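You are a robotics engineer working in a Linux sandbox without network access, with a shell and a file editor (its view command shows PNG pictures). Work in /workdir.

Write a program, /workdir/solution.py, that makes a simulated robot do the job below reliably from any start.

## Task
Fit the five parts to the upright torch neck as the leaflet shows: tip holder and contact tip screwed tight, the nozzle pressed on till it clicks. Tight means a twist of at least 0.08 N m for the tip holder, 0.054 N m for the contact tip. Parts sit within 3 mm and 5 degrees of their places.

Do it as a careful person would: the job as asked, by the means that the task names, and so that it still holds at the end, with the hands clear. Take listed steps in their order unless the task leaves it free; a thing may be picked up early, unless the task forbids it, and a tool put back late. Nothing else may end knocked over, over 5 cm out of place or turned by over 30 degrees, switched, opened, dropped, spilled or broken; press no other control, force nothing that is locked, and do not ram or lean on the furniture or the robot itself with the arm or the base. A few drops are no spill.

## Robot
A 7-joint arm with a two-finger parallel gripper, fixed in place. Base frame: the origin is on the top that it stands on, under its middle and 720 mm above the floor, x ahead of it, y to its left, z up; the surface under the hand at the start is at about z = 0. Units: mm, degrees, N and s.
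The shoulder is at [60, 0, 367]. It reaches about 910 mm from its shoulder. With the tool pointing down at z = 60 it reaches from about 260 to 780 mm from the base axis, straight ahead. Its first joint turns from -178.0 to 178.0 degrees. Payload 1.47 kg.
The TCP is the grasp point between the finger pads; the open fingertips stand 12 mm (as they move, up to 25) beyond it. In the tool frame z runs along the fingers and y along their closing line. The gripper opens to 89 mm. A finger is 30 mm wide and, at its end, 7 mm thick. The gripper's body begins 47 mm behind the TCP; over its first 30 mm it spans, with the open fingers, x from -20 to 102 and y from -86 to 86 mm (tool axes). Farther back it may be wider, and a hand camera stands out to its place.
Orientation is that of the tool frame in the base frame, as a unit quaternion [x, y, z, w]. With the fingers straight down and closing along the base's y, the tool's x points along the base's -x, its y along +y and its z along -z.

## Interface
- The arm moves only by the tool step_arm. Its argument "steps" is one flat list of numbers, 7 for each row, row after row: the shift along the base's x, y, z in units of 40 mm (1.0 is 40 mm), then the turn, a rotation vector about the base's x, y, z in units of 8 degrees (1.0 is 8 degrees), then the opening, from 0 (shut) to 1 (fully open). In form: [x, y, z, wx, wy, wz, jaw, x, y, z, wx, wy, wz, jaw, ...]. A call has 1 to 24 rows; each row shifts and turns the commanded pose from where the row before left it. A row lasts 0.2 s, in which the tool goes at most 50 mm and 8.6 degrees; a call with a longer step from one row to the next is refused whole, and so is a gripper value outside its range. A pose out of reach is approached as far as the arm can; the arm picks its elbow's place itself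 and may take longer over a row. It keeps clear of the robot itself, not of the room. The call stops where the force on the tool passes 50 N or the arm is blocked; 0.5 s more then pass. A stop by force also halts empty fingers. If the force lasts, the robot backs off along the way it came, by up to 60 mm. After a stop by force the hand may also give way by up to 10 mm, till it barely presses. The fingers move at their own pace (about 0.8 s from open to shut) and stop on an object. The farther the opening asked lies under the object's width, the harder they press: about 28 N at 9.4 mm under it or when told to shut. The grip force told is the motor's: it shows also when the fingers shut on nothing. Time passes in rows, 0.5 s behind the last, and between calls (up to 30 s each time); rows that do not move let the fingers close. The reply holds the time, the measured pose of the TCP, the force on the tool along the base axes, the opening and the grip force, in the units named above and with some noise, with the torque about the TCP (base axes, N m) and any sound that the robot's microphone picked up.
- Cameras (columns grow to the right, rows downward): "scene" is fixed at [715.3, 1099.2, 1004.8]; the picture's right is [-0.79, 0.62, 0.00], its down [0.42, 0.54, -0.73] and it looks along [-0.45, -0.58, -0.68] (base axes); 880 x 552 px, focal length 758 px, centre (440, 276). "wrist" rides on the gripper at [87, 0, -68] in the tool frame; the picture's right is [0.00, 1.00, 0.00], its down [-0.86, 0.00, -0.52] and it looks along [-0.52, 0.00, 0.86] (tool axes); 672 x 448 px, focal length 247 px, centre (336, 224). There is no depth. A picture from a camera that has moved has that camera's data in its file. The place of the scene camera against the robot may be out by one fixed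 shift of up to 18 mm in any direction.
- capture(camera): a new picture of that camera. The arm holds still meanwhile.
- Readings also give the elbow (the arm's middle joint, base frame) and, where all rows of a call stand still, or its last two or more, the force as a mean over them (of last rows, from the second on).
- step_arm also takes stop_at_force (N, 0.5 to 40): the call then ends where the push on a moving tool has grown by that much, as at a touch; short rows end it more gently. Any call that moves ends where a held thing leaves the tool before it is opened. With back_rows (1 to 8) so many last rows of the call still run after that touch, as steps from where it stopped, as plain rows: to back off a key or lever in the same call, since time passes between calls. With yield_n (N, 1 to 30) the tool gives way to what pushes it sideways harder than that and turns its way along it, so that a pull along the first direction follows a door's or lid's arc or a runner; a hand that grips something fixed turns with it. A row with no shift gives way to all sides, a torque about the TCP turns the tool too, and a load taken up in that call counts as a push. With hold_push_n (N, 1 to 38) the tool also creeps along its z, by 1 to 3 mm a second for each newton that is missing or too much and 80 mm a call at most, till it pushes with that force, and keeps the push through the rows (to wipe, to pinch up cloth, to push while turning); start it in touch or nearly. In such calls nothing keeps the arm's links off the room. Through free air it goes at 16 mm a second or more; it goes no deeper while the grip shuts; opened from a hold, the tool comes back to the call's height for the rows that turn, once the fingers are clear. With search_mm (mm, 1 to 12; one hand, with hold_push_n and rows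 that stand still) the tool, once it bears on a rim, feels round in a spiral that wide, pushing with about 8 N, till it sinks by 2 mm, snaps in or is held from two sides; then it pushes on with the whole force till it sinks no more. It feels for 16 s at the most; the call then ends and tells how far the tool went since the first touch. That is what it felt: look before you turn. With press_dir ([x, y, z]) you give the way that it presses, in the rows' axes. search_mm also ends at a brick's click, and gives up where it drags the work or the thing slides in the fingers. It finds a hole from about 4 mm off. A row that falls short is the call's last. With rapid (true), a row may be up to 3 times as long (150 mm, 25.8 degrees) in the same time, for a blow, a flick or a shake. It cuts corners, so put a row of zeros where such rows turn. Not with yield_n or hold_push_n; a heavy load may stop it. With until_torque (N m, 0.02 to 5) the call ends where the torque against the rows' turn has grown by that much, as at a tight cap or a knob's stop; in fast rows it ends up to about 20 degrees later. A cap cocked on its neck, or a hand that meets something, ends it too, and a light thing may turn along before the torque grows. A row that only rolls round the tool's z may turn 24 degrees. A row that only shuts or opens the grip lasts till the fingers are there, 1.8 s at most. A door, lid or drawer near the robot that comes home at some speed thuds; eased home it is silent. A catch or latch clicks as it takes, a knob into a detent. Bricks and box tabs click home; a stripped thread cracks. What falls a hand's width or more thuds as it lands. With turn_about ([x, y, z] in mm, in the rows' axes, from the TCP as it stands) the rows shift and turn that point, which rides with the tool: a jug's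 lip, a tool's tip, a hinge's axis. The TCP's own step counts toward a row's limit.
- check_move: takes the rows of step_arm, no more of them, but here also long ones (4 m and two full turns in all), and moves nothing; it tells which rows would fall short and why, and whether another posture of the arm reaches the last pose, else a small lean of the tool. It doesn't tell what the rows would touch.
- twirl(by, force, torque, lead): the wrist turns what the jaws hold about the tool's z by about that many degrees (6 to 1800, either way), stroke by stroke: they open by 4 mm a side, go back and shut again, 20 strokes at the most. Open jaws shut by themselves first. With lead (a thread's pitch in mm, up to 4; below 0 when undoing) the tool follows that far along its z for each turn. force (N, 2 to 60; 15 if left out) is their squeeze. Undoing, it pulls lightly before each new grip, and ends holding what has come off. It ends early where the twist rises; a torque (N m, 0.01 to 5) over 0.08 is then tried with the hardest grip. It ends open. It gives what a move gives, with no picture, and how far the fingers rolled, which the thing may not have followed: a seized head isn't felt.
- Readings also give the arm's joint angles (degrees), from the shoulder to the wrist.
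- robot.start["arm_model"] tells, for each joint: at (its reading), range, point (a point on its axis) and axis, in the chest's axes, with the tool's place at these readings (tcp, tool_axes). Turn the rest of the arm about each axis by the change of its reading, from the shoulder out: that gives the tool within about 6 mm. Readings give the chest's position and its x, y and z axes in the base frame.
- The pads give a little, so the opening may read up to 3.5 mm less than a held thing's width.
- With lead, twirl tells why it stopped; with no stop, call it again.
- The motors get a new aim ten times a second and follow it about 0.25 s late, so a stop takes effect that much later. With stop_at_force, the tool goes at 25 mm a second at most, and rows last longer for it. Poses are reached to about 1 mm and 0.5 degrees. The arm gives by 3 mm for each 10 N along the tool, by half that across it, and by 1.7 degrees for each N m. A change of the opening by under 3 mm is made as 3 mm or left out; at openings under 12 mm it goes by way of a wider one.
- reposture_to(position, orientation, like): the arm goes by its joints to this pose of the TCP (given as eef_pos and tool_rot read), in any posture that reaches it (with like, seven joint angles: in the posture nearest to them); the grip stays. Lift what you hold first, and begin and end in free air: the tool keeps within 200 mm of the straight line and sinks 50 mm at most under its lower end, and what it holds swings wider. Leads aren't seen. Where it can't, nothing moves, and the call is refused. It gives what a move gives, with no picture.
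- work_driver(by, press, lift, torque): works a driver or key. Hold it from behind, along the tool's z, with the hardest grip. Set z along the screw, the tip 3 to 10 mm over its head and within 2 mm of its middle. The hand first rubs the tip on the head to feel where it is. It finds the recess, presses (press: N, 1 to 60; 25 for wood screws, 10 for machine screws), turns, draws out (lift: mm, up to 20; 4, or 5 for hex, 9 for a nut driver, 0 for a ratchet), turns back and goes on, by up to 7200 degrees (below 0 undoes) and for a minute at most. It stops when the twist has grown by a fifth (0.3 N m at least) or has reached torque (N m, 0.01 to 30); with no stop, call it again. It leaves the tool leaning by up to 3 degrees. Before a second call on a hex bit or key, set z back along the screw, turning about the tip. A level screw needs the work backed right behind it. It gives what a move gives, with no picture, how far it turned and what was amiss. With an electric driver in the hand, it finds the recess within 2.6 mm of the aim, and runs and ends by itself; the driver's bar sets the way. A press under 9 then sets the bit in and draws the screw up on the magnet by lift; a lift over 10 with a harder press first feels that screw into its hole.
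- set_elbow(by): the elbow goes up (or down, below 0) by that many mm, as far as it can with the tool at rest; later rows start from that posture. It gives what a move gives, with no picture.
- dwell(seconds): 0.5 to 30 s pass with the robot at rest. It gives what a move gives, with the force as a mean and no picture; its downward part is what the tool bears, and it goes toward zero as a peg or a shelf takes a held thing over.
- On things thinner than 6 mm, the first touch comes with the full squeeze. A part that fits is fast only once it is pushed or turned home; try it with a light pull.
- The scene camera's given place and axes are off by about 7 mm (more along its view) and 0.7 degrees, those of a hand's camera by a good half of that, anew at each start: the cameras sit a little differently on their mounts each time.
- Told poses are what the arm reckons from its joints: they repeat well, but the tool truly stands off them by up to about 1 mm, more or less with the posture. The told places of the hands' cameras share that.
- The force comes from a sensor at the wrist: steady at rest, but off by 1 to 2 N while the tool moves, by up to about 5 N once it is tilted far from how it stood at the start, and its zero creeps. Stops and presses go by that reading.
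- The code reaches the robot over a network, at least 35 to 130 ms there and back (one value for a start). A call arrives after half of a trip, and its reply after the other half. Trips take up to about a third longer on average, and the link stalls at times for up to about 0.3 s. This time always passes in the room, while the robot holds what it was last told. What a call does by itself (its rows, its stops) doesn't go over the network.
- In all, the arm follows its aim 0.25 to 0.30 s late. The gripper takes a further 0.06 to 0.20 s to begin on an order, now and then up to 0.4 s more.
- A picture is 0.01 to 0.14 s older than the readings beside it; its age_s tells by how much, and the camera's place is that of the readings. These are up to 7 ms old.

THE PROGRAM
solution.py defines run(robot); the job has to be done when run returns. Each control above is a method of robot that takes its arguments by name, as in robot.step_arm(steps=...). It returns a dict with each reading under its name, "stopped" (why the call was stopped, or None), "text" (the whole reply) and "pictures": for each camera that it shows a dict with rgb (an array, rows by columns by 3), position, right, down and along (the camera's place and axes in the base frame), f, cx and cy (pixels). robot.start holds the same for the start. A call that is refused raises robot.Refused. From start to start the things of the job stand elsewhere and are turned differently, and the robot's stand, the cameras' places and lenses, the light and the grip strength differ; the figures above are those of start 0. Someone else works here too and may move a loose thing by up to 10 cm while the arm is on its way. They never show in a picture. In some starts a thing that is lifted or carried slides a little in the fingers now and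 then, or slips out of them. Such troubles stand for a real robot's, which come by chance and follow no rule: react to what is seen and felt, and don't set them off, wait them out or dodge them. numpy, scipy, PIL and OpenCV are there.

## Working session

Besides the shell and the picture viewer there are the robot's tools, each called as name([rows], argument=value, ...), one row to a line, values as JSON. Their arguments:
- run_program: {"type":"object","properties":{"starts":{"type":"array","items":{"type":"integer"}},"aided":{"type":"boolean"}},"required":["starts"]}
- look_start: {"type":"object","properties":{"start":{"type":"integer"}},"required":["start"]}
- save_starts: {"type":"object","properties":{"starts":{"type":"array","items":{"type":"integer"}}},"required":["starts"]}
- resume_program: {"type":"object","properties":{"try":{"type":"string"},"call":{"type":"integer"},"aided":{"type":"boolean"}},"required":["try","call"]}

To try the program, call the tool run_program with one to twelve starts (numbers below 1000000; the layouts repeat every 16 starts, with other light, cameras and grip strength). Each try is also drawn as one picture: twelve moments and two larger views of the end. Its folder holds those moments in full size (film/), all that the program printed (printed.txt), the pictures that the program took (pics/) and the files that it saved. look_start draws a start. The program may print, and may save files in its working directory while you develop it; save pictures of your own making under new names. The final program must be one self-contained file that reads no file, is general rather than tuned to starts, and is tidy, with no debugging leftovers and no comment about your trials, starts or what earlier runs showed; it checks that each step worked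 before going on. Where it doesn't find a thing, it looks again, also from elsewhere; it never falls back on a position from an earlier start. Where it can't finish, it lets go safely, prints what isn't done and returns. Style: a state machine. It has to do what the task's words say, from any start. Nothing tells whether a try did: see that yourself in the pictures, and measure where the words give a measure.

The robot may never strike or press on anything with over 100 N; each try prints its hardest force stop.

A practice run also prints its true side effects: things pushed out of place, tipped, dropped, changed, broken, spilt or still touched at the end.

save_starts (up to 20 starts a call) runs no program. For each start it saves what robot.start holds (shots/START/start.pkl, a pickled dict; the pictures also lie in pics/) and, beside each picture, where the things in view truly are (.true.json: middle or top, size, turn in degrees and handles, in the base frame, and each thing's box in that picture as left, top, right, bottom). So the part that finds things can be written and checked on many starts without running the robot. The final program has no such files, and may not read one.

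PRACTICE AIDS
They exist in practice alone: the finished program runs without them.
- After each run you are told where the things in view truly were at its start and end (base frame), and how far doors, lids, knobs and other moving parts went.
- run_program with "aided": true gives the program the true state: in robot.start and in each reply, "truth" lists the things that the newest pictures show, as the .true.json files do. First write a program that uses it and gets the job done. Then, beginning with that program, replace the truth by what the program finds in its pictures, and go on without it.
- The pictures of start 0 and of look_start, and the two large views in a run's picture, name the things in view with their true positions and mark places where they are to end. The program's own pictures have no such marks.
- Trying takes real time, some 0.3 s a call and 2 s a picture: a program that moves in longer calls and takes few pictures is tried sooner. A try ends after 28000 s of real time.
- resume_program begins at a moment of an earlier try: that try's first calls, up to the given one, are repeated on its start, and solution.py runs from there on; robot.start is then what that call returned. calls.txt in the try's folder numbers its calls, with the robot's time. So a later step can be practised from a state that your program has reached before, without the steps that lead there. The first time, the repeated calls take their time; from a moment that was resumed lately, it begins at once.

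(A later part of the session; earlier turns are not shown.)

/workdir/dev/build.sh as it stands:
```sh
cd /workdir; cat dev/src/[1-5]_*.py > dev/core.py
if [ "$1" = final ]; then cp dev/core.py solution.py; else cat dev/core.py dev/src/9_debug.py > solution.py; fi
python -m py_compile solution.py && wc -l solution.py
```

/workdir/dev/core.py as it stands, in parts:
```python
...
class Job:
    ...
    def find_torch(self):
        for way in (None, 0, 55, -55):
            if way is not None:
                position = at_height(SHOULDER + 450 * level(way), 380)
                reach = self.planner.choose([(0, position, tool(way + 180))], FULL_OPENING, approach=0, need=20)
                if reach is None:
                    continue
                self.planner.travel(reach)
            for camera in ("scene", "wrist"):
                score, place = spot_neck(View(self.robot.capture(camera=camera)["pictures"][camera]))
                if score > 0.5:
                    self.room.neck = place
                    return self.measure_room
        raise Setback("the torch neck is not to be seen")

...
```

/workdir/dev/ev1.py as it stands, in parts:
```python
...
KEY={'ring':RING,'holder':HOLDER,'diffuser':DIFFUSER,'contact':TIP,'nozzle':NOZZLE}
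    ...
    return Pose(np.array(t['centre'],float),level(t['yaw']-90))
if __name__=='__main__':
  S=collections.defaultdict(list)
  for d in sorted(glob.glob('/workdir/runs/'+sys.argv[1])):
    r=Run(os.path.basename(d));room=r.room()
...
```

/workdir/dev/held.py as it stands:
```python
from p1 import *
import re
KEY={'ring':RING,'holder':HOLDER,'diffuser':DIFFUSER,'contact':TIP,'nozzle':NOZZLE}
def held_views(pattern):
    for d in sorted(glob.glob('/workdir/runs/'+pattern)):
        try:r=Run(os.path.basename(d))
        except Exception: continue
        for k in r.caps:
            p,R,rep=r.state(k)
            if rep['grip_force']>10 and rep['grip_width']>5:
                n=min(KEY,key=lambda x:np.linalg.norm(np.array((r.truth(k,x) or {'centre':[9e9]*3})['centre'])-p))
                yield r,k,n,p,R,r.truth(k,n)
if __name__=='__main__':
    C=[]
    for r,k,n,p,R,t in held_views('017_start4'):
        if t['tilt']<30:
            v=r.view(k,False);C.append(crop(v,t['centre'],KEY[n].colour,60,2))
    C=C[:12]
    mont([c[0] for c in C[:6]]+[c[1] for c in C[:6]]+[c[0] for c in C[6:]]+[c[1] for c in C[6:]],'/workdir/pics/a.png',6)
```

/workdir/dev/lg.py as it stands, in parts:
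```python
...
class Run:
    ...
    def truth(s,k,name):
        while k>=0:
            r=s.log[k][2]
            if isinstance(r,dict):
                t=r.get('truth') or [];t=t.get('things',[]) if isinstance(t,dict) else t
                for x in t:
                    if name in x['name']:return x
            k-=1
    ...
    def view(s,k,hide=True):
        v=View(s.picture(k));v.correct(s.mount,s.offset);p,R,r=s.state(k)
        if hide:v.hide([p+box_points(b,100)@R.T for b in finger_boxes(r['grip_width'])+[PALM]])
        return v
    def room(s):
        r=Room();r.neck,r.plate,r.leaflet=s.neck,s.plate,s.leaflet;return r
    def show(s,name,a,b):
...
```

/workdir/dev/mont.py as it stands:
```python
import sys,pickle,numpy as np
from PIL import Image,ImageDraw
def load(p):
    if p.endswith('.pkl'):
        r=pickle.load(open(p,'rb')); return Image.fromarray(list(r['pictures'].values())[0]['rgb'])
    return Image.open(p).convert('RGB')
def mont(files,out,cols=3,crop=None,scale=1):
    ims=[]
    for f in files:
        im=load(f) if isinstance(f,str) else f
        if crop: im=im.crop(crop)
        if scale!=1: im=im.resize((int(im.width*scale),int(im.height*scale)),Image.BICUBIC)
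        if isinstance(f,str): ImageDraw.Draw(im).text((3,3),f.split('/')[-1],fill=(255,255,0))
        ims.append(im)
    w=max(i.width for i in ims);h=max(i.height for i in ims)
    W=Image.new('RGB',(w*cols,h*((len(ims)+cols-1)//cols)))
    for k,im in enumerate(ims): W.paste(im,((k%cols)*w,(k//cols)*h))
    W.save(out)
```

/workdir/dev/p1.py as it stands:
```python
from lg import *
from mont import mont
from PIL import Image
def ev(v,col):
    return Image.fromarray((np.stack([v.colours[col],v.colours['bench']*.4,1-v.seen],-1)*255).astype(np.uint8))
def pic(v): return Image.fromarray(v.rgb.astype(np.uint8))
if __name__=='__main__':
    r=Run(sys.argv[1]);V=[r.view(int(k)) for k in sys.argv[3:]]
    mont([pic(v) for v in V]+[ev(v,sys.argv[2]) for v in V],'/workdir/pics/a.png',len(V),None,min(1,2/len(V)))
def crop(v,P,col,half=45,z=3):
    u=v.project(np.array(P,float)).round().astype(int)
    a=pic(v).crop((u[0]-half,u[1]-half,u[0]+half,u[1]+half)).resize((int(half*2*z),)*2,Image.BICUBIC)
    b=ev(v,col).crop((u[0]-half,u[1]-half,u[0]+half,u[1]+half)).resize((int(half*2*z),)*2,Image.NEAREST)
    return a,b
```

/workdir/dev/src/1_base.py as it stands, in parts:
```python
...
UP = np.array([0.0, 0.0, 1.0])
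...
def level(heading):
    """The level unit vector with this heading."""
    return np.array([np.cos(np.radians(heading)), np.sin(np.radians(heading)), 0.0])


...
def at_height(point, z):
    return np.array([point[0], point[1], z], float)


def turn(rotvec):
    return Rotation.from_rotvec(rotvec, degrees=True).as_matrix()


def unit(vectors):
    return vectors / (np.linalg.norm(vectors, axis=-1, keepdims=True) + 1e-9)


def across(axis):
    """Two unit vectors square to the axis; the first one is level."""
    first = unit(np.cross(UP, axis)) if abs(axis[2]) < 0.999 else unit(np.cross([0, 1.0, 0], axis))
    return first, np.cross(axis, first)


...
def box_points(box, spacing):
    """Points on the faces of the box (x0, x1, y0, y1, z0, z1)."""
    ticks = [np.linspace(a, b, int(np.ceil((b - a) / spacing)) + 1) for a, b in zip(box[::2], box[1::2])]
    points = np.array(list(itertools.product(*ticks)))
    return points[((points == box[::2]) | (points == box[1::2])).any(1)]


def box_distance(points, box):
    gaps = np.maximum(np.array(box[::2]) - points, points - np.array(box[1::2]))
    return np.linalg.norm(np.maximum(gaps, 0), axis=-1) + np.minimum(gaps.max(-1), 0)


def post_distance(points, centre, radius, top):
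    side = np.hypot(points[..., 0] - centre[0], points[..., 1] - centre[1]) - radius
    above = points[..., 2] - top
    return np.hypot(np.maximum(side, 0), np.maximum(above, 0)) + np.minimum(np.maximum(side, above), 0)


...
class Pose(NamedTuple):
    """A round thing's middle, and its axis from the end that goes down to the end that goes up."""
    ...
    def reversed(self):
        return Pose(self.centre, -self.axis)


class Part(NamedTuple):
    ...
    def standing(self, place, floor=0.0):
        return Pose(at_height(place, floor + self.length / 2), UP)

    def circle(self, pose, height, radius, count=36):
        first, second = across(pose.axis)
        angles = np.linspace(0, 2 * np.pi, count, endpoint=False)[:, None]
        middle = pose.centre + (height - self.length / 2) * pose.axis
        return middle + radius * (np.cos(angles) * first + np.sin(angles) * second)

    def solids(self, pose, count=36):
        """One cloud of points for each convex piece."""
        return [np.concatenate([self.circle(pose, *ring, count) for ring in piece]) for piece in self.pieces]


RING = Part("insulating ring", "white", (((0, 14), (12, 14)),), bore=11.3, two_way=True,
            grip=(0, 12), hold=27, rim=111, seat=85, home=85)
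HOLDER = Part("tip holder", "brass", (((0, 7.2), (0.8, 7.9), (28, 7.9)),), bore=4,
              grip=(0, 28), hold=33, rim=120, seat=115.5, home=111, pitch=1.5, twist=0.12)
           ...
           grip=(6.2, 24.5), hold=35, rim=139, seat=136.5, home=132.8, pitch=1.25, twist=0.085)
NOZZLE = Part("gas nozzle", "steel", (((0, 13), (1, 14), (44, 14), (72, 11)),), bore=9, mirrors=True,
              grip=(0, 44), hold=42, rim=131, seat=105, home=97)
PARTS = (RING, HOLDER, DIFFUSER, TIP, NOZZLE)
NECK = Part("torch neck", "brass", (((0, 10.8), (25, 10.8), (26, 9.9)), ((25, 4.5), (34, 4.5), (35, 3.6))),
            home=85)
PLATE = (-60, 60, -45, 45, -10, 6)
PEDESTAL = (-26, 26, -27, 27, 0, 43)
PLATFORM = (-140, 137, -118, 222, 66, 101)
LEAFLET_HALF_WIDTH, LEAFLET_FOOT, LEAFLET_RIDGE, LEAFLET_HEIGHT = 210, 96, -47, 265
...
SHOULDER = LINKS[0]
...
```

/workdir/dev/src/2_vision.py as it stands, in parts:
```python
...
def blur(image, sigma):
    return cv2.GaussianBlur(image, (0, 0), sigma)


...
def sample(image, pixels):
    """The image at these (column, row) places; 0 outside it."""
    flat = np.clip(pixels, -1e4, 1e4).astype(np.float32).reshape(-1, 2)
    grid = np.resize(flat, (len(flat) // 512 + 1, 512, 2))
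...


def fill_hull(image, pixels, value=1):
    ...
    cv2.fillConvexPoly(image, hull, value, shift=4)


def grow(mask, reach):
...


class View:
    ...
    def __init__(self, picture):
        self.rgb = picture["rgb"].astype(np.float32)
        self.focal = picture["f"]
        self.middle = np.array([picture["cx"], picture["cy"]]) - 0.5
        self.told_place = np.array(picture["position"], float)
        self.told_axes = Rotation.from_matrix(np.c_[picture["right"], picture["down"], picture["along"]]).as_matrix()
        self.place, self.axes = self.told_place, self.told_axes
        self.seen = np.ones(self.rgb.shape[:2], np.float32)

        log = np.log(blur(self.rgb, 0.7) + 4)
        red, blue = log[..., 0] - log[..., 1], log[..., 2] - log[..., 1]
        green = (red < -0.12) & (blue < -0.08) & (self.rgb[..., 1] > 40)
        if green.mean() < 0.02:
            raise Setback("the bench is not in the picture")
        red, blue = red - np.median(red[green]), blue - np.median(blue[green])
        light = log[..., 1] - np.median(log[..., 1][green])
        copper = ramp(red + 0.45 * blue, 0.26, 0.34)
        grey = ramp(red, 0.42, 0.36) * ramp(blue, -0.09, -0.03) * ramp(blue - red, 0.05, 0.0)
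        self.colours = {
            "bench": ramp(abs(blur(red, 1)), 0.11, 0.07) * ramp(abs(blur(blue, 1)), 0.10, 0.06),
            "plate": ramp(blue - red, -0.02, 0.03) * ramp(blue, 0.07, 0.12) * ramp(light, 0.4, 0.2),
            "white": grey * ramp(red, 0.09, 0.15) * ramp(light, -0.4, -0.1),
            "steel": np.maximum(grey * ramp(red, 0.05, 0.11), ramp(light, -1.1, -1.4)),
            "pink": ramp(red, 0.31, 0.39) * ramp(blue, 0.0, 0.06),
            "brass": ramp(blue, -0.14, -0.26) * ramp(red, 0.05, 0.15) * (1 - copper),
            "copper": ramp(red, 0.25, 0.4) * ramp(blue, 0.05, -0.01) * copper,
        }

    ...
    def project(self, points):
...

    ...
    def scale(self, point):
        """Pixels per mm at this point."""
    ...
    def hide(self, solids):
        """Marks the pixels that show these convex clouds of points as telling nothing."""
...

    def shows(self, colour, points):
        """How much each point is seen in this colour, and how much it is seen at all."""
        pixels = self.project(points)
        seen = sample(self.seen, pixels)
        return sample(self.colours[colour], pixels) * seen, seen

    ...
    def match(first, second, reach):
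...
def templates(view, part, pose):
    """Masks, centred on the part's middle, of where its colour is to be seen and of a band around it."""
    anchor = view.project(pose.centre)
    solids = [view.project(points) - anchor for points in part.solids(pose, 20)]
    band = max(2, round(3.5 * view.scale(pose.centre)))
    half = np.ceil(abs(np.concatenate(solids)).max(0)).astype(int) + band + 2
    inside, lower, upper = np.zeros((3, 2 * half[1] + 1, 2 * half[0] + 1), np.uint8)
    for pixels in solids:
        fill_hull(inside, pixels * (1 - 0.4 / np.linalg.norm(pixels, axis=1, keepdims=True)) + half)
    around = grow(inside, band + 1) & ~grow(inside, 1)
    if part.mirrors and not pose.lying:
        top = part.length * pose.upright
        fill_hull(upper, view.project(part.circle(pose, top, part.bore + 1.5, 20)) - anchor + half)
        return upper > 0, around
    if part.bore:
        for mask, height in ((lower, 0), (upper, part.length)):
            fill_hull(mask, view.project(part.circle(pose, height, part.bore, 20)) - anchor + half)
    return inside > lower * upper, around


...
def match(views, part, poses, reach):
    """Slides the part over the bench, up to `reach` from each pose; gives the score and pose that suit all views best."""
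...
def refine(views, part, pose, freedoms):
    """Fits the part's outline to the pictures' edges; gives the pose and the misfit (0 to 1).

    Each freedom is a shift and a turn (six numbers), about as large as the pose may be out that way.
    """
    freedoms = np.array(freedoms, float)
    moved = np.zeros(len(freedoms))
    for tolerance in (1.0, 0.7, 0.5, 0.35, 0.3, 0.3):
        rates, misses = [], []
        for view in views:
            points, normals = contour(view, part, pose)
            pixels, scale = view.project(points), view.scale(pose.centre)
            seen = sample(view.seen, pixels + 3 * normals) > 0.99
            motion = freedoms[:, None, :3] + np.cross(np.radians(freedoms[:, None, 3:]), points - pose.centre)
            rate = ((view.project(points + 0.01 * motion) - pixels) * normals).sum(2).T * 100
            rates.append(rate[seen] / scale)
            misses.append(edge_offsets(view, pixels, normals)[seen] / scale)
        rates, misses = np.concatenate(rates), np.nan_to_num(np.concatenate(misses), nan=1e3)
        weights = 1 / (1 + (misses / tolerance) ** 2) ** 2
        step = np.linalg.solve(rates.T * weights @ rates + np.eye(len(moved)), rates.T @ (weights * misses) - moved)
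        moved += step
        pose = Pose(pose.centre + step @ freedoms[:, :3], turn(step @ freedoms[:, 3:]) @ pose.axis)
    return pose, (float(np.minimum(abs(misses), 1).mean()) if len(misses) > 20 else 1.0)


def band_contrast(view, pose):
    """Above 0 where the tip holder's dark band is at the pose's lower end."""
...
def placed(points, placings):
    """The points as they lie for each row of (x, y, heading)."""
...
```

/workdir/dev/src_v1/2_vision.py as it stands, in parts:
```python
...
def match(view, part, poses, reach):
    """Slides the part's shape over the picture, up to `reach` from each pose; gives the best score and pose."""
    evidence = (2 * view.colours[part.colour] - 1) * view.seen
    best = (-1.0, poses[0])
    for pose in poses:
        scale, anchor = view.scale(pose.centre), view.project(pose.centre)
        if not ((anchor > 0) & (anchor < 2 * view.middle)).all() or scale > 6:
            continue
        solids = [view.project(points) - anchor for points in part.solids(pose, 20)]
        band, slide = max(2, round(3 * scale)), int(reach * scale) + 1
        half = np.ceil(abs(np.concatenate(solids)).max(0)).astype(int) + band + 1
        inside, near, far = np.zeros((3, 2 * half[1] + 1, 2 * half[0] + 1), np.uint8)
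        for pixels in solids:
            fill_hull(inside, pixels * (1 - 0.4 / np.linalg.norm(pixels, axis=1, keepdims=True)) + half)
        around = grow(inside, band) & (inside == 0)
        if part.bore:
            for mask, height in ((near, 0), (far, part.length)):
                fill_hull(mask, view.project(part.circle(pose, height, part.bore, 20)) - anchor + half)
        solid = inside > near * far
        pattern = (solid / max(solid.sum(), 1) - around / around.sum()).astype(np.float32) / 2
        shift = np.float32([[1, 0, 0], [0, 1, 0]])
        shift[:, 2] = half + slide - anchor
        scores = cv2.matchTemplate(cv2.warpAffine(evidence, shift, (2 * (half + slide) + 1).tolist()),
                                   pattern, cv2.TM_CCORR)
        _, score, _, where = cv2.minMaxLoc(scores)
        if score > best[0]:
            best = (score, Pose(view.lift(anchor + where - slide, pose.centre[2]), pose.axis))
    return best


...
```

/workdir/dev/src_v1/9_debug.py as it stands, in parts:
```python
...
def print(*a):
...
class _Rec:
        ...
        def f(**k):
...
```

```bash
cd /workdir; cat > dev/src/3_room.py <<'E'
# ---------------------------------------------------------------- what is where

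class Room:
    """The fixed things as simple solids, and the loose ones as layers that no picture has seen through."""
    CELL, REACH = 2.0, 520.0
    LAYERS = ((1.5, 10.0), (10.0, 16.0), (16.0, 22.0), (22.0, 30.0))   # height tested, and the layer's top

    def __init__(self):
        self.neck = self.plate = self.leaflet = self.wall = self.cells = self.filled = self.fields = None
        self.torch_top = NECK.home + NECK.length

    def furnish(self, plate, leaflet):
        """The wall is square to the plate, and behind both the leaflet and the robot's platform."""
        self.plate, self.leaflet = plate, leaflet
        normal = min((level(plate[2] + angle) for angle in (0, 90, 180, 270)), key=lambda way: way @ level(leaflet[2]))
        self.wall = normal, (np.concatenate(self.fixed_solids()) @ normal).max()

    def local(self, points, placing):
        return (points - [placing[0], placing[1], 0]) @ turn([0, 0, placing[2]])

    def off_plate(self, points):
        """How far outside the plate's edge these points are, seen from above."""
        return box_distance(self.local(points * [1, 1, 0], self.plate), PLATE[:4] + (-99, 99))

    def fixed_solids(self):
        """Clouds of points for the fixed things that can stand between the camera and the bench."""
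        wide, foot = LEAFLET_HALF_WIDTH + 8, LEAFLET_FOOT + 6
        ridge = np.linspace([LEAFLET_RIDGE, -wide, LEAFLET_HEIGHT], [LEAFLET_RIDGE, wide, LEAFLET_HEIGHT], 12)
        wedge = np.linspace(np.r_[ridge * [0, 1, 0] + [foot, 0, 0], ridge * [0, 1, 0] - [foot, 0, 0]],
                            np.r_[ridge, ridge], 8)
        return [box_points(PLATFORM, 40), placed(wedge.reshape(-1, 3), self.leaflet)[0]]

    def torch_solids(self):
        pole = Part("", "", (((0, 14.5), (self.torch_top, 14.5)),))
        return [placed(box_points(PEDESTAL, 60), self.plate)[0]] + pole.solids(pole.standing(self.neck))

    def forget_loose_things(self):
        ticks = np.arange(-self.REACH, self.REACH, self.CELL)
        self.cells = np.stack(np.meshgrid(ticks + self.neck[0], ticks + self.neck[1], [0.0]), -1)[:, :, 0]
        self.filled = np.ones((len(self.LAYERS),) + self.cells.shape[:2], bool)
        self.fields = None

    def carve(self, view):
        """Clears the cells through which the picture shows the bench or the plate."""
        on_plate = np.zeros(view.seen.shape, np.uint8)
        fill_hull(on_plate, view.project(placed(box_points(PLATE[:4] + (0, 6), 200), self.plate)[0]))
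        bare = np.maximum(view.colours["bench"], grow(on_plate, 2) * view.colours["plate"]) * view.seen
        for layer, (height, _) in zip(self.filled, self.LAYERS):
            layer[layer] = sample(bare, view.project(self.cells[layer] + height * UP)) < 0.7
        self.fields = None

    def mark(self, place, radius, filled):
        self.filled[:, np.linalg.norm((self.cells - place)[..., :2], axis=2) < radius] = filled
        self.fields = None

    def leave_out(self, part, pose):
        """Takes the part that is being handled off the obstacles."""
        reach = part.length / 2 - part.radius / 2
        for step in np.linspace(-reach, reach, 9) if pose.lying else [0]:
            self.mark(pose.centre + step * pose.axis, 1.15 * part.radius + 5, False)

    def loose_distance(self, points):
        if self.fields is None:
            specks = np.ones((2, 2), np.uint8)
            layers = [cv2.morphologyEx(layer.view(np.uint8), cv2.MORPH_OPEN, specks) for layer in self.filled]
            self.fields = [(cv2.distanceTransform(1 - layer, cv2.DIST_L2, 5) - 0.5) * self.CELL for layer in layers]
        where = (points - self.cells[0, 0])[..., :2] / self.CELL
        return np.min([np.hypot(np.maximum(sample(field, where), 0), np.maximum(points[..., 2] - top, 0))
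                       for field, (_, top) in zip(self.fields, self.LAYERS)], 0)

    def fixed_distance(self, points):
        gaps = [box_distance(points, PLATFORM), post_distance(points, (0, 0), 125, 70),
                post_distance(points, SHOULDER, 80, 440), post_distance(points, (-85, 165), 50, 2000)]
        if self.leaflet is None:
            return np.min(gaps + [points[..., 2] - LEAFLET_HEIGHT], 0)
        x, y, z = np.moveaxis(self.local(points, self.leaflet), -1, 0)
        slope = unit(np.array([LEAFLET_HEIGHT, LEAFLET_FOOT - LEAFLET_RIDGE]))
        leaflet = np.max([slope[0] * (x - LEAFLET_FOOT) + slope[1] * z, -x - LEAFLET_FOOT,
                          abs(y) - LEAFLET_HALF_WIDTH, z - LEAFLET_HEIGHT], 0) - 6
        local = self.local(points, self.plate)
        return np.min(gaps + [leaflet, self.wall[1] - points @ self.wall[0], box_distance(local, PLATE) + 1,
                              box_distance(local, PEDESTAL), post_distance(points, self.neck, 15, self.torch_top)], 0)

    def distance(self, points):
        """From each point to the nearest thing other than the bench's top."""
        gaps = self.fixed_distance(points)
        return gaps if self.filled is None else np.minimum(gaps, self.loose_distance(points))

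    def bench_area(self):
        """The cells inside the outline of all the bare bench that has been seen."""
        bare = ~grow(self.filled[0], 4)
        count, labels, stats, _ = cv2.connectedComponentsWithStats(bare.view(np.uint8))
        area = np.zeros(bare.shape, np.uint8)
        if count > 1:
            fill_hull(area, np.argwhere(labels == 1 + stats[1:, 4].argmax())[:, ::-1])
        return area > 0

    def resting_poses(self, part, place, headings, reach):
        """How the part can rest within `reach` of the place: standing or lying, on the bench or the plate."""
        off = self.off_plate(place)
        poses = []
        for floor in [0.0] * int(off > -reach) + [PLATE[5]] * int(off < reach):
            poses += [part.standing(place, floor)]
            poses += [Pose(at_height(place, floor + part.radius), level(heading)) for heading in headings]
        return poses

    def leaning_poses(self, part, pose):
        """The lying pose, and next to the plate also those with one end up on its edge."""
        if not self.touches_plate(part, pose, margin=5):
            return [pose]
        slopes = np.array([-1.5, -1, 1, 1.5]) * min(PLATE[5] / part.length, 0.25)
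        return [pose] + [Pose(at_height(pose.centre, part.radius + abs(slope) * part.length / 2.5),
                              unit(at_height(pose.axis, slope))) for slope in slopes]

    def touches_plate(self, part, pose, margin=2):
        spine = pose.centre + np.linspace(-0.5, 0.5, 9)[:, None] * part.length * pose.axis
        return self.off_plate(spine).min() < margin

    def candidates(self, part, views):
        """Poses at which the views agree on something with the part's colour and shape, the best first."""
        cells, pitch = self.cells[::2, ::2], 2 * self.CELL
        in_reach = (grow(self.bench_area(), 4)[::2, ::2] & (np.linalg.norm((cells - SHOULDER)[..., :2], axis=2) < 820)
                    & (self.fixed_distance(cells + 90 * UP) > 0))
        votes = np.zeros(in_reach.shape, np.float32)
        for height in [min(part.radius, part.length / 2)] + [part.length] * part.mirrors:
            hits, seen = np.sum([view.shows(part.colour, cells[in_reach] + height * UP) for view in views], 0)
            votes[in_reach] = np.maximum(votes[in_reach], (hits / np.maximum(seen, 1.5)) ** 2)
        votes, found = blur(votes, 0.7 * part.radius / pitch), []
        for _ in range(16):
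            _, top, _, (column, row) = cv2.minMaxLoc(votes)
            if top < 0.04:
                break
            cv2.circle(votes, (column, row), int(24 / pitch), 0, -1)
            reach, place = 12 + part.length / 4, cells[row, column]
            nearest = sorted(views, key=lambda view: -view.scale(place) * view.shows(part.colour, place[None])[1][0])
            score, pose = match(nearest[:4], part, self.resting_poses(part, place, range(0, 180, 15), 0.1), reach)
            if all(score > other_score or np.linalg.norm(pose.centre - other.centre) > 25 for other_score, other in found):
                found = [entry for entry in found if np.linalg.norm(pose.centre - entry[1].centre) > 25] + [(score, pose)]
        return sorted(found, key=lambda entry: -entry[0])

    def identify(self, views, part, place, reach):
        """The part's pose near this place in close views: (score, pose, how sure its way round is)."""
        score, pose = match(views, part, self.resting_poses(part, place, range(0, 360, 15), 12), reach)
        ways = [pose, pose.reversed()]
        if pose.lying:
            for k, way in enumerate(ways):
                swivels = [Pose(way.centre, turn(angle * UP) @ way.axis) for angle in range(-8, 9, 4)]
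                found, ways[k] = match(views, part, sum((self.leaning_poses(part, each) for each in swivels), []), 5)
                score = max(score, found)
        (pose, misfit), (other, other_misfit) = (self.fit(views, part, way) for way in ways)
        if part.two_way:
            return score, pose if pose.lying else Pose(pose.centre, UP), 1.0
        if part is HOLDER:
            lead = np.mean([band_contrast(view, pose) for view in views]) / 0.15
        else:
            lead = (other_misfit - misfit) / 0.05
        return score, pose if lead > 0 else other, abs(lead)

    def fit(self, views, part, pose):
        """Sharpens a pose on the bench; a single view cannot tell how it leans on the plate's edge."""
        freedoms = [[5, 0, 0, 0, 0, 0], [0, 5, 0, 0, 0, 0]]
        if pose.lying:
            freedoms.append([0, 0, 0, 0, 0, 10])
            if len(views) > 1 and self.touches_plate(part, pose):
                freedoms += [[0, 0, 2, 0, 0, 0], [0, 0, 0, *(8 * across(pose.axis)[0])]]
        return refine(views, part, pose, freedoms)

E
python - <<'E'
p='/workdir/dev/src/1_base.py';s=open(p).read()
s=s.replace('RING = Part("insulating ring", "white"','RING = Part("insulating ring", "grey"').replace('"gas nozzle", "steel"','"gas nozzle", "grey"')
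open(p,'w').write(s)
p='/workdir/dev/src/2_vision.py';s=open(p).read()
s=s.replace('"steel": np.maximum','"grey": np.maximum')
open(p,'w').write(s)
p='/workdir/dev/lg.py';s=open(p).read()
s=s.replace("r=Room();r.neck,r.plate,r.leaflet=s.neck,s.plate,s.leaflet;return r","r=Room();r.neck=s.neck;r.furnish(s.plate,s.leaflet);return r")
s=s.replace("    def room(s):","""    def states(s):
        import re
        out=[]
        for line in open(s.dir+'/debug.txt'):
            m=re.match(r'== (\\w+) (.*?) held',line)
            if m: out.append([m.group(1),m.group(2),[]])
            m=re.match(r'   \\[(\\d+)\\] picture',line)
            if m: out[-1][2].append(int(m.group(1)))
        return out
    def room(s):""")
open(p,'w').write(s)
E
sh dev/build.sh; cat > dev/ev2.py <<'E'
"""search candidates against the truth"""
from ev1 import *
def one(d):
    r=Run(os.path.basename(d));room=r.room();out=[];seen=set()
    for st,name,ks in r.states():
        if st!='search' or len(ks)<4: continue
        part=next(p for p in PARTS if p.name==name)
        room.torch_top=max([120]+[p.home+p.length for p in PARTS[:PARTS.index(part)]])
        t=r.truth(ks[-1],name);key=(name,tuple(t['centre']),len(ks))
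        if key in seen: continue
        seen.add(key)
        V=[r.view(k) for k in ks];room.forget_loose_things()
        for v in V: v.hide(room.fixed_solids()+room.torch_solids());room.carve(v)
        t0=time.time();c=room.candidates(part,V);dt=time.time()-t0
        e=[np.linalg.norm(p.centre-t['centre']) for _,p in c]
        good=[i for i in range(len(c)) if e[i]<12]
        out.append(f"{name.split()[-1][:4]}{'S' if t['tilt']<20 else 'L'}{len(ks)} "+(f"#{good[0]} {c[good[0]][0]:.2f} e{e[good[0]]:.0f}" if good else f"MISS{t['centre']}")+f" /{max([c[i][0] for i in range(len(c)) if e[i]>=12]+[0]):.2f} {dt:.1f}s")
    return os.path.basename(d)+': '+' | '.join(out)
if __name__=='__main__':
    from multiprocessing import Pool
    cv2.setNumThreads(1)
    with Pool(2) as P:
        for x in P.imap(one,sorted(glob.glob('/workdir/runs/'+sys.argv[1]))):print(x)
E
cd dev; time python ev2.py '017*'
```

```text
1516 solution.py
017_start1: ringS4 #0 0.85 e2 /0.44 1.3s | ringS8 #0 0.75 e2 /0.43 2.0s
017_start2: ringS4 #0 0.60 e1 /0.42 1.4s | holdL4 #0 0.90 e2 /0.00 0.3s | holdL8 #0 0.89 e1 /0.00 0.2s | holdL4 #0 0.90 e1 /0.00 0.2s | holdL4 #0 0.96 e2 /0.00 0.2s | diffS4 #0 0.90 e2 /0.00 0.4s | tipL4 #0 0.90 e2 /0.00 0.1s | nozzL4 MISS[663.0, 266.0, 14.0] /0.47 2.3s | nozzL4 MISS[656.0, 277.0, 14.0] /0.49 1.9s | nozzL4 MISS[516.0, 924.0, -706.0] /0.49 2.0s | nozzL8 MISS[516.0, 924.0, -706.0] /0.46 2.2s
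017_start3: ringS4 #0 0.75 e1 /0.46 1.7s | holdL4 #0 0.91 e1 /0.00 0.3s | diffS4 #0 0.92 e0 /0.00 0.3s | tipL4 #0 0.90 e1 /0.00 0.2s | nozzL4 MISS[639.0, 159.0, 14.0] /0.53 1.7s | nozzS4 MISS[635.0, 244.0, 36.0] /0.49 1.7s | nozzS8 MISS[635.0, 244.0, 36.0] /0.65 2.5s
017_start4: ringS4 #0 0.83 e1 /0.44 1.5s | holdL4 #0 0.91 e1 /0.00 0.1s | diffS4 #0 0.92 e0 /0.00 0.3s | tipL4 #0 0.85 e3 /0.00 0.2s | tipS4 #0 0.75 e1 /0.00 0.2s | nozzL4 MISS[636.0, 323.0, 14.0] /0.57 2.1s | nozzS4 MISS[495.0, 355.0, 36.0] /0.61 1.6s | nozzS8 MISS[495.0, 355.0, 36.0] /0.53 2.4s
017_start5: ringS4 #0 0.74 e1 /0.44 1.4s | holdL4 #0 0.90 e1 /0.00 0.2s | holdL8 #0 0.87 e1 /0.00 0.2s | diffS4 #0 0.92 e1 /0.00 0.4s | tipL4 #0 0.89 e1 /0.00 0.2s | tipS4 #0 0.78 e2 /0.00 0.1s | nozzL4 MISS[437.0, -413.0, 14.0] /0.45 1.8s | nozzL8 MISS[437.0, -413.0, 14.0] /0.58 2.0s | nozzL4 MISS[598.0, -311.0, 14.0] /0.45 1.8s | nozzL4 MISS[558.0, -258.0, 14.0] /0.46 1.9s | nozzS4 MISS[567.0, -258.0, 36.0] /0.43 2.1s | nozzS8 MISS[567.0, -258.0, 36.0] /0.59 2.2s
017_start6: ringS4 #0 0.78 e2 /0.46 1.6s | holdL4 #0 0.88 e2 /0.00 0.2s | holdL4 #0 0.90 e2 /0.00 0.2s | diffS4 #0 0.92 e2 /0.00 0.4s | tipL4 #0 0.82 e3 /0.00 0.2s | tipL8 #0 0.81 e2 /0.00 0.1s | tipL4 #0 0.81 e3 /0.00 0.1s | tipL4 #0 0.82 e3 /0.00 0.3s | tipL8 #0 0.81 e3 /0.00 0.2s
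017_start7: ringS4 #0 0.49 e1 /0.48 1.5s | holdL4 #0 0.88 e0 /0.00 0.2s | holdL4 #0 0.89 e1 /0.00 0.3s | diffS4 #0 0.91 e1 /0.00 0.5s | tipL4 #0 0.86 e1 /0.00 0.2s | nozzL4 MISS[311.0, 604.0, 14.0] /0.54 1.7s | nozzS4 MISS[326.0, 511.0, 36.0] /0.54 1.8s | nozzS8 MISS[326.0, 511.0, 36.0] /0.58 2.2s
017_start8: ringS4 #0 0.73 e1 /0.48 1.4s | holdL4 #0 0.93 e1 /0.00 0.2s | holdL4 #0 0.87 e1 /0.00 0.2s | diffS4 #0 0.92 e0 /0.00 0.4s | tipL4 #0 0.90 e1 /0.00 0.2s | nozzL4 #0 0.77 e4 /0.45 1.8s | nozzL4 #0 0.79 e9 /0.42 1.9s | nozzL8 MISS[289.0, 775.0, 14.0] /0.57 1.8s | nozzL4 #0 0.69 e1 /0.39 1.7s | nozzS4 MISS[404.0, 450.0, 36.0] /0.63 1.5s | nozzS8 MISS[404.0, 450.0, 36.0] /0.58 1.7s
real	1m2.559s
user	1m57.032s
sys	0m0.880s
```

```bash
cd /workdir/dev; cat > ev3.py <<'E'
from ev1 import *
r=Run(sys.argv[1]);room=r.room();part=KEY[sys.argv[2]];ks=[s[2] for s in r.states() if s[0]=='search' and s[1]==part.name][int(sys.argv[3])]
room.torch_top=max([120]+[p.home+p.length for p in PARTS[:PARTS.index(part)]])
V=[r.view(k) for k in ks];room.forget_loose_things()
for v in V: v.hide(room.fixed_solids()+room.torch_solids());room.carve(v)
print(r.truth(ks[-1],part.name)['centre'],[(round(s,2),p.centre.round().tolist()) for s,p in room.candidates(part,V)])
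ims=[]
for h in (part.radius,part.length):
    hits,seen=np.sum([v.shows(part.colour,room.cells+h*UP) for v in V],0)
    ims.append(Image.fromarray((np.stack([hits/np.maximum(seen,1.5),room.bench_area()*.3,room.fixed_distance(room.cells+90*UP)<0],-1)*255).astype(np.uint8)))
ims.append(Image.fromarray((np.stack([room.filled[0],room.filled[1],room.filled[3]],-1)*255).astype(np.uint8)))
mont(ims+[ev(v,part.colour).resize((520,347)) for v in V[:3]],'/workdir/pics/a.png',3)
E
python ev3.py 017_start3 nozzle 0
```

```text
[639.0, 159.0, 14.0] [(0.53, [571.0, 619.0, 36.0]), (0.5, [489.0, 545.0, 36.0]), (0.49, [536.0, 585.0, 36.0]), (0.39, [360.0, 75.0, 14.0]), (0.38, [339.0, 422.0, 36.0]), (0.36, [159.0, 241.0, 36.0]), (0.36, [319.0, 398.0, 36.0]), (0.36, [285.0, 366.0, 36.0]), (0.34, [239.0, 315.0, 36.0]), (0.33, [209.0, 285.0, 36.0]), (0.33, [185.0, 261.0, 36.0])]
```

View /workdir/pics/a.png

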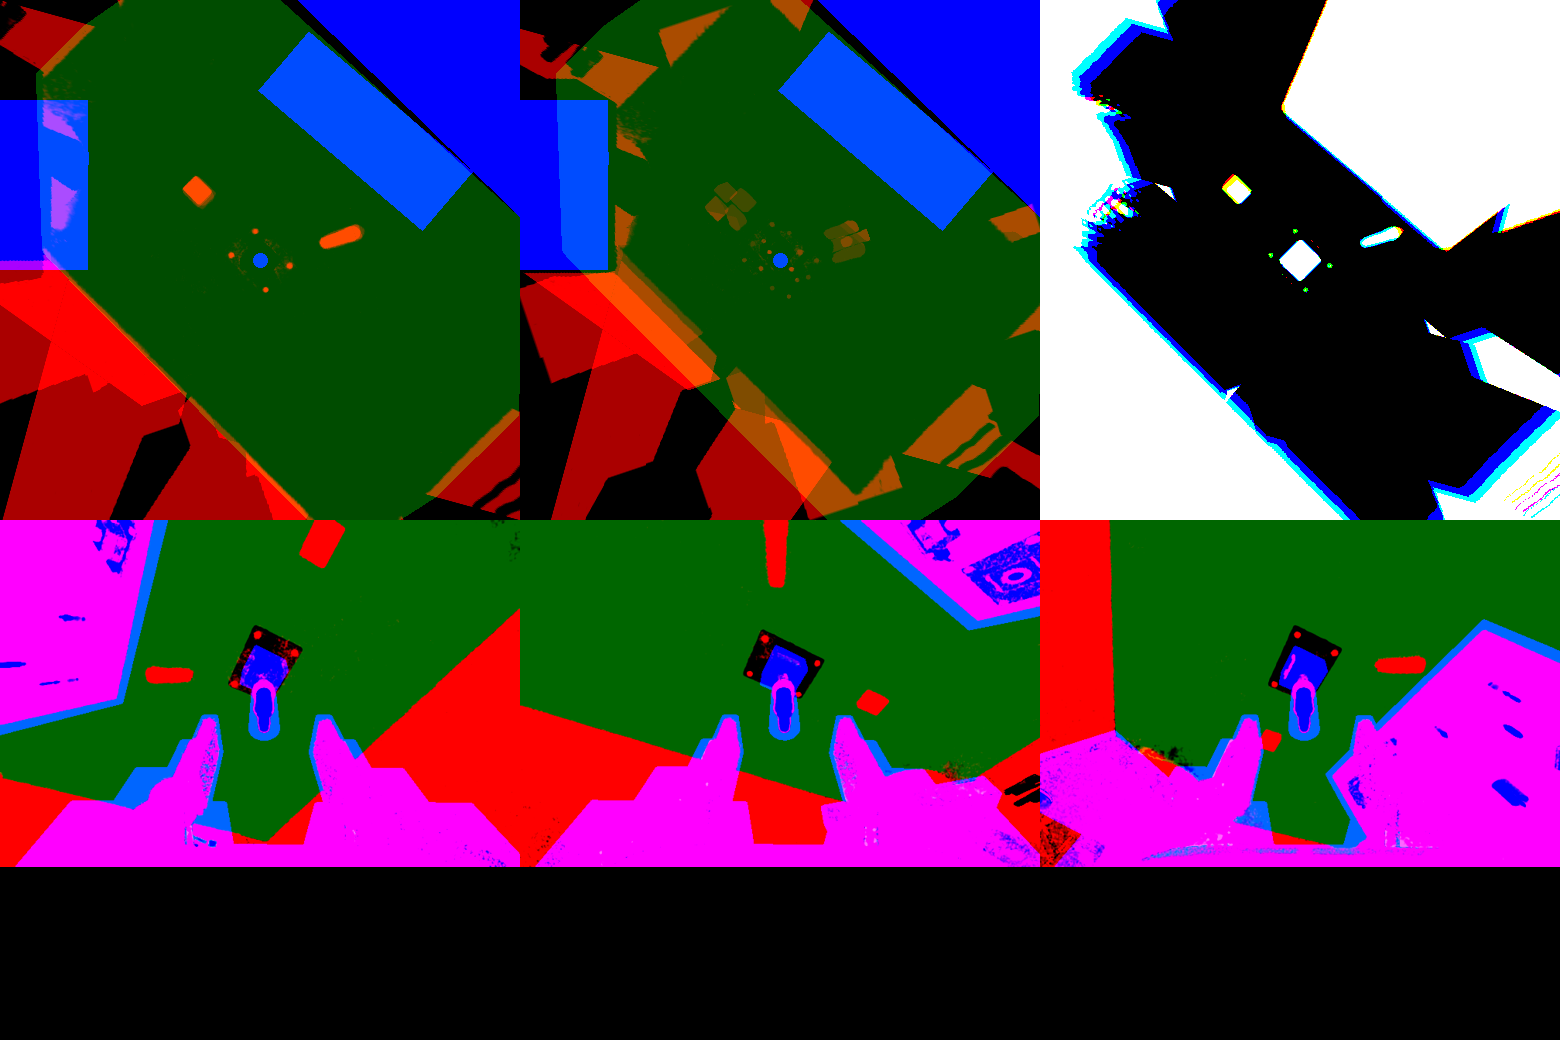

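```bash
cd /workdir; python - <<'E'
p='/workdir/dev/src/2_vision.py';s=open(p).read()
s=s.replace('''    def shows(self, colour, points):
''','''    def hide_expanses(self):
        """Likewise for the floor, the wall and other grey things that are far larger than a part."""
        grey = (self.colours["grey"] > 0.5).view(np.uint8)
        self.seen[grow(cv2.morphologyEx(grey, cv2.MORPH_OPEN, np.ones((41, 41), np.uint8)), 2)] = 0

    def shows(self, colour, points):
''')
open(p,'w').write(s)
E
sed -i 's/room.carve(v)/v.hide_expanses();room.carve(v)/' dev/ev2.py dev/ev3.py; sh dev/build.sh; cd dev; python ev2.py '017*' | sed 's/| \(hold\|diff\|tip\)[^|]*//g'; python - <<'E'
from p1 import *
C=[]
for n,P in (('017_start7',[206,305,6]),('017_start2',[324,426,6])):
    r=Run(n);ks=[s[2] for s in r.states() if s[0]=='search'][0]
    C+=[crop(r.view(k),P,'grey',24,4) for k in ks]
mont([c[0] for c in C]+[c[1] for c in C],'/workdir/pics/a.png',8)
E
```

```text
1521 solution.py
017_start1: ringS4 #0 0.85 e2 /0.44 1.3s | ringS8 #0 0.75 e2 /0.43 2.0s
017_start2: ringS4 #0 0.60 e1 /0.42 1.3s | nozzL4 #0 0.80 e2 /0.41 1.9s | nozzL4 #0 0.75 e3 /0.42 1.6s | nozzL4 MISS[516.0, 924.0, -706.0] /0.44 1.4s | nozzL8 MISS[516.0, 924.0, -706.0] /0.70 2.1s
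017_start3: ringS4 #0 0.75 e1 /0.46 1.5s | nozzL4 #0 0.86 e3 /0.40 1.5s | nozzS4 #0 0.79 e1 /0.39 1.4s | nozzS8 #0 0.92 e1 /0.63 2.0s
017_start4: ringS4 #0 0.83 e1 /0.44 1.5s | nozzL4 #0 0.71 e2 /0.38 1.9s | nozzS4 #0 0.95 e0 /0.38 1.5s | nozzS8 #0 0.95 e2 /0.42 2.0s
017_start5: ringS4 #0 0.74 e1 /0.44 1.4s | nozzL4 #0 0.82 e2 /0.41 1.7s | nozzL8 #0 0.82 e2 /0.63 1.9s | nozzL4 #0 0.70 e1 /0.42 1.6s | nozzL4 #0 0.72 e2 /0.42 1.6s | nozzS4 #0 0.92 e0 /0.42 1.4s | nozzS8 #0 0.91 e1 /0.47 2.3s
017_start6: ringS4 #0 0.78 e2 /0.46 1.5s 
017_start7: ringS4 #0 0.49 e1 /0.48 1.3s | nozzL4 #0 0.81 e3 /0.39 1.5s | nozzS4 #0 0.91 e1 /0.39 1.3s | nozzS8 #0 0.90 e1 /0.61 1.6s
017_start8: ringS4 #0 0.73 e1 /0.47 1.2s | nozzL4 #0 0.77 e5 /0.70 1.4s | nozzL4 #0 0.79 e9 /0.65 1.2s | nozzL8 #0 0.80 e6 /0.64 1.6s | nozzL4 #0 0.69 e1 /0.65 1.2s | nozzS4 #0 0.88 e2 /0.64 1.1s | nozzS8 #0 0.81 e1 /0.67 1.3s
```

View /workdir/pics/a.png

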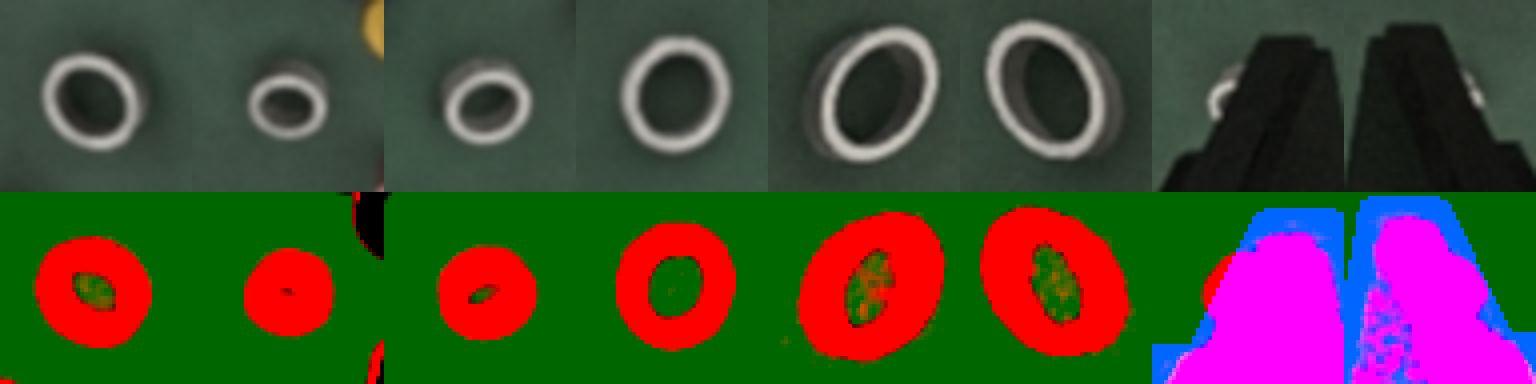

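```bash
cd /workdir; python - <<'E'
p='/workdir/dev/src/2_vision.py';s=open(p).read()
s=s.replace("band = max(2, round(3.5 * view.scale(pose.centre)))","band = 2 + max(3, round(3.5 * view.scale(pose.centre)))")
s=s.replace("around = grow(inside, band + 1) & ~grow(inside, 1)","around = grow(inside, band) & ~grow(inside, 2)")
s=s.replace(".astype(int) + band + 2",".astype(int) + band + 1")
open(p,'w').write(s)
E
sh dev/build.sh; cd dev; python ev2.py '017_start[278]' | sed 's/| \(hold\|diff\)[^|]*//g'; cat > ev4.py <<'E'
from held import *
for r,k,n,p,R,t in held_views(sys.argv[1]):
    if t['tilt']>30 or R[2,2]>-.99: continue
    part=KEY[n];v=r.view(k)
    nom=Pose(p+R@[0,0,part.hold-part.length/2],UP)
    fits=[refine([v],part,Pose(nom.centre+dz*UP,UP),[[0,0,3,0,0,0],[*(0.3*R[:,1]),0,0,0]]) for dz in (-6,-4,-2,0,2,4,6)]
    pose,mis=min(fits,key=lambda f:f[1])
    print(os.path.basename(r.dir)[-2:],n[:4],k,'over' if p[2]>100 else 'take','true dz',round(t['centre'][2]-nom.centre[2],1),'est',round(pose.centre[2]-nom.centre[2],1),'mis',round(mis,2),'worst',round(max(f[1] for f in fits),2),end=' | ' if p[2]<100 else '\n')
E
python ev4.py '017*'
```

```text
1521 solution.py
017_start2: ringS4 #0 0.92 e1 /0.51 1.2s | tipL4 #0 0.91 e2 /0.00 0.2s | nozzL4 #0 0.88 e2 /0.44 1.6s | nozzL4 #0 0.82 e3 /0.44 1.7s | nozzL4 MISS[516.0, 924.0, -706.0] /0.44 1.6s | nozzL8 MISS[516.0, 924.0, -706.0] /0.64 3.1s
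017_start7: ringS4 #0 0.93 e1 /0.57 1.5s | tipL4 #0 0.89 e2 /0.00 0.2s | nozzL4 #0 0.92 e1 /0.45 1.8s | nozzS4 #0 0.98 e0 /0.45 1.5s | nozzS8 #0 0.99 e0 /0.57 1.8s
017_start8: ringS4 #0 0.98 e0 /0.54 1.4s | tipL4 #0 0.92 e1 /0.00 0.1s | nozzL4 #0 0.86 e4 /0.71 1.4s | nozzL4 #0 0.81 e9 /0.65 1.2s | nozzL8 #0 0.86 e6 /0.63 1.6s | nozzL4 #0 0.86 e1 /0.66 1.4s | nozzS4 #0 0.96 e1 /0.64 1.3s | nozzS8 #0 0.83 e0 /0.65 1.6s
t2 ring 50 take true dz 1.0 est -0.3 mis 0.09 worst 1.0 | t2 ring 56 over true dz 0.9 est 0.4 mis 0.12 worst 0.98
t2 hold 240 take true dz -0.5 est -1.4 mis 0.09 worst 0.69 | t2 hold 246 over true dz -1.9 est -2.2 mis 0.18 worst 0.76
t2 diff 284 take true dz -0.0 est -0.5 mis 0.26 worst 0.99 | t2 diff 290 over true dz 1.4 est 0.6 mis 0.2 worst 0.98
t2 cont 353 take true dz 0.1 est -0.8 mis 0.2 worst 0.94 | t2 cont 359 over true dz -1.8 est -2.3 mis 0.23 worst 1.0
t2 cont 407 take true dz -0.2 est -0.8 mis 0.28 worst 1.0 | t2 cont 413 over true dz -1.1 est -0.1 mis 0.37 worst 1.0
t3 ring 51 take true dz 0.3 est -0.1 mis 0.12 worst 0.95 | t3 ring 57 over true dz 0.5 est 0.4 mis 0.13 worst 1.0
t3 hold 116 take true dz -0.2 est -0.3 mis 0.11 worst 0.75 | t3 hold 122 over true dz -0.2 est -0.4 mis 0.17 worst 0.81
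t3 diff 162 take true dz 0.4 est -0.2 mis 0.1 worst 0.96 | t3 diff 169 over true dz 0.2 est -0.1 mis 0.16 worst 0.98
t3 cont 229 take true dz 0.5 est -0.5 mis 0.13 worst 0.98 | t3 cont 235 over true dz 0.6 est 5.5 mis 0.95 worst 1.0
t4 ring 52 take true dz -0.2 est -0.4 mis 0.11 worst 0.92 | t4 ring 59 over true dz 4.0 est 3.4 mis 0.13 worst 0.93
t4 hold 119 take true dz 0.2 est -0.8 mis 0.31 worst 0.84 | t4 hold 125 over true dz 0.2 est -1.1 mis 0.3 worst 0.92
t4 diff 167 take true dz -0.3 est -0.1 mis 0.47 worst 0.99 | t4 diff 174 over true dz -0.9 est -0.4 mis 0.41 worst 1.0
t4 cont 233 take true dz -0.2 est -6.2 mis 1.0 worst 1.0 | t4 cont 265 take true dz 0.5 est -6.9 mis 1.0 worst 1.0 | t4 cont 271 over true dz 0.5 est -6.8 mis 1.0 worst 1.0
t5 ring 51 take true dz 0.5 est 0.6 mis 0.09 worst 0.97 | t5 ring 57 over true dz 0.9 est 0.5 mis 0.18 worst 0.93
t5 hold 146 take true dz 0.1 est 0.3 mis 0.26 worst 0.76 | t5 hold 152 over true dz -0.1 est -0.0 mis 0.19 worst 0.86
t5 diff 194 take true dz -0.2 est -0.5 mis 0.35 worst 0.97 | t5 diff 201 over true dz 2.5 est 1.8 mis 0.15 worst 0.76
t5 cont 277 take true dz 0.1 est -0.3 mis 0.14 worst 1.0 | t5 cont 283 over true dz -1.9 est -1.6 mis 0.22 worst 1.0
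t6 ring 58 take true dz -0.3 est -0.2 mis 0.13 worst 0.98 | t6 ring 65 over true dz 0.2 est -0.2 mis 0.26 worst 0.94
t6 hold 187 take true dz -0.8 est -1.2 mis 0.25 worst 0.87 | t6 hold 193 over true dz -1.7 est -1.0 mis 0.16 worst 0.71
t6 diff 233 take true dz 0.1 est 0.1 mis 0.19 worst 0.96 | t6 diff 239 over true dz -0.1 est -0.1 mis 0.17 worst 0.98
t7 ring 71 take true dz 0.3 est 0.2 mis 0.09 worst 1.0 | t7 ring 78 over true dz -0.0 est 0.3 mis 0.08 worst 1.0
t7 hold 160 take true dz -0.6 est -0.6 mis 0.27 worst 0.67 | t7 hold 166 over true dz -0.2 est 0.1 mis 0.15 worst 0.74
t7 diff 209 take true dz -0.5 est -1.2 mis 0.12 worst 1.0 | t7 diff 215 over true dz -0.3 est -1.1 mis 0.13 worst 1.0
t7 cont 279 take true dz -0.2 est -0.7 mis 0.15 worst 0.93 | t7 cont 285 over true dz -1.1 est -1.1 mis 0.3 worst 1.0
t8 ring 53 take true dz -0.3 est 0.0 mis 0.14 worst 0.92 | t8 ring 60 over true dz -0.0 est -0.0 mis 0.19 worst 1.0
t8 hold 121 take true dz 0.4 est 0.2 mis 0.22 worst 0.67 | t8 hold 198 take true dz -0.4 est -0.9 mis 0.2 worst 0.83 | t8 hold 204 over true dz -0.3 est -0.9 mis 0.12 worst 0.92
t8 diff 246 take true dz -0.1 est -0.5 mis 0.17 worst 0.96 | t8 diff 253 over true dz -0.6 est -1.0 mis 0.15 worst 1.0
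t8 cont 318 take true dz 1.2 est 0.8 mis 0.09 worst 1.0 | t8 cont 324 over true dz 0.5 est 0.5 mis 0.21 worst 1.0
```

```bash
cd /workdir; sed -i 's/if len(misses) > 20 else 1.0/if len(misses) > 7 else 1.0/' dev/src/2_vision.py; sh dev/build.sh; cd dev; python ev4.py '017*' | grep cont; cat > ev5.py <<'E'
from ev1 import *
for d in sorted(glob.glob('/workdir/runs/'+sys.argv[1])):
    r=Run(os.path.basename(d));out=[]
    S=r.states();low=[r.view(k) for k in [s for s in S if s[0]=='measure_room'][0][2][4:8]]
    def tower(V,part):
        s,p=match(V,part,[part.standing(r.neck,h) for h in np.arange(part.home,part.rim+10,2)],4);return f'{s:.2f}@{p.centre[2]-part.length/2:.0f}'
    out.append('bare:'+' '.join(tower(low,p) for p in PARTS[:2]))
    for st,name,ks in S:
        if st=='confirm':
            part=next(p for p in PARTS if p.name==name);v=r.view(ks[0])
            out.append(f'{name.split()[-1][:4]} {match([v],part,[part.standing(r.neck,part.home)],1.5)[0]:.2f} {tower([v],part)}'+(f' next {tower([v],PARTS[PARTS.index(part)+1])}' if part is not NOZZLE else ''))
    print(' | '.join(out))
E
python ev5.py '017*'
```

```text
1521 solution.py
t2 cont 353 take true dz 0.1 est -0.8 mis 0.2 worst 0.94 | t2 cont 359 over true dz -1.8 est -2.3 mis 0.23 worst 1.0
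t2 cont 407 take true dz -0.2 est -0.8 mis 0.28 worst 1.0 | t2 cont 413 over true dz -1.1 est -0.1 mis 0.37 worst 0.99
t3 cont 229 take true dz 0.5 est -0.5 mis 0.13 worst 0.98 | t3 cont 235 over true dz 0.6 est -0.2 mis 0.3 worst 0.95
t4 cont 233 take true dz -0.2 est -0.7 mis 0.13 worst 0.98 | t4 cont 265 take true dz 0.5 est -0.5 mis 0.1 worst 0.95 | t4 cont 271 over true dz 0.5 est -0.1 mis 0.33 worst 1.0
t5 cont 277 take true dz 0.1 est -0.3 mis 0.14 worst 1.0 | t5 cont 283 over true dz -1.9 est -1.6 mis 0.22 worst 0.98
t7 cont 279 take true dz -0.2 est -0.7 mis 0.15 worst 0.93 | t7 cont 285 over true dz -1.1 est -1.1 mis 0.3 worst 1.0
t8 cont 318 take true dz 1.2 est 0.8 mis 0.09 worst 0.98 | t8 cont 324 over true dz 0.5 est 0.5 mis 0.21 worst 0.98
bare:0.17@85 0.20@111
bare:0.19@85 0.20@111 | ring 0.51 0.52@93 next 0.32@111 | hold 0.51 0.54@115 next 0.00@111 | diff 0.54 0.54@111 next 0.06@133 | tip 0.67 0.68@133 next 0.36@137
bare:0.19@85 0.21@111 | ring 0.53 0.54@91 next 0.31@111 | hold 0.51 0.54@115 next 0.00@111 | diff 0.53 0.53@111 next 0.20@133 | tip 0.68 0.67@133 next 0.07@97
bare:0.19@85 0.21@111 | ring 0.49 0.49@89 next 0.28@111 | hold 0.51 0.53@115 next 0.00@111 | diff 0.53 0.53@111 next 0.09@133 | tip 0.70 0.70@133 next 0.57@121
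bare:0.18@85 0.21@111 | ring 0.44 0.47@91 next 0.31@111 | hold 0.49 0.53@117 next 0.00@111 | diff 0.54 0.54@111 next 0.05@133 | tip 0.74 0.74@133 next 0.06@97
bare:0.19@85 0.21@111 | ring 0.46 0.47@91 next 0.31@111 | hold 0.47 0.50@117 next 0.00@119 | diff 0.53 0.53@111 next 0.05@133
bare:0.17@85 0.21@111 | ring 0.42 0.45@91 next 0.29@111 | hold 0.56 0.62@117 next 0.00@111 | diff 0.54 0.54@111 next 0.07@133 | tip 0.71 0.71@133 next 0.33@139
bare:0.19@85 0.21@111 | ring 0.53 0.53@87 next 0.30@111 | hold 0.56 0.59@117 next 0.00@111 | diff 0.52 0.53@111 next 0.09@133 | tip 0.68 0.69@137 next 0.06@97
```

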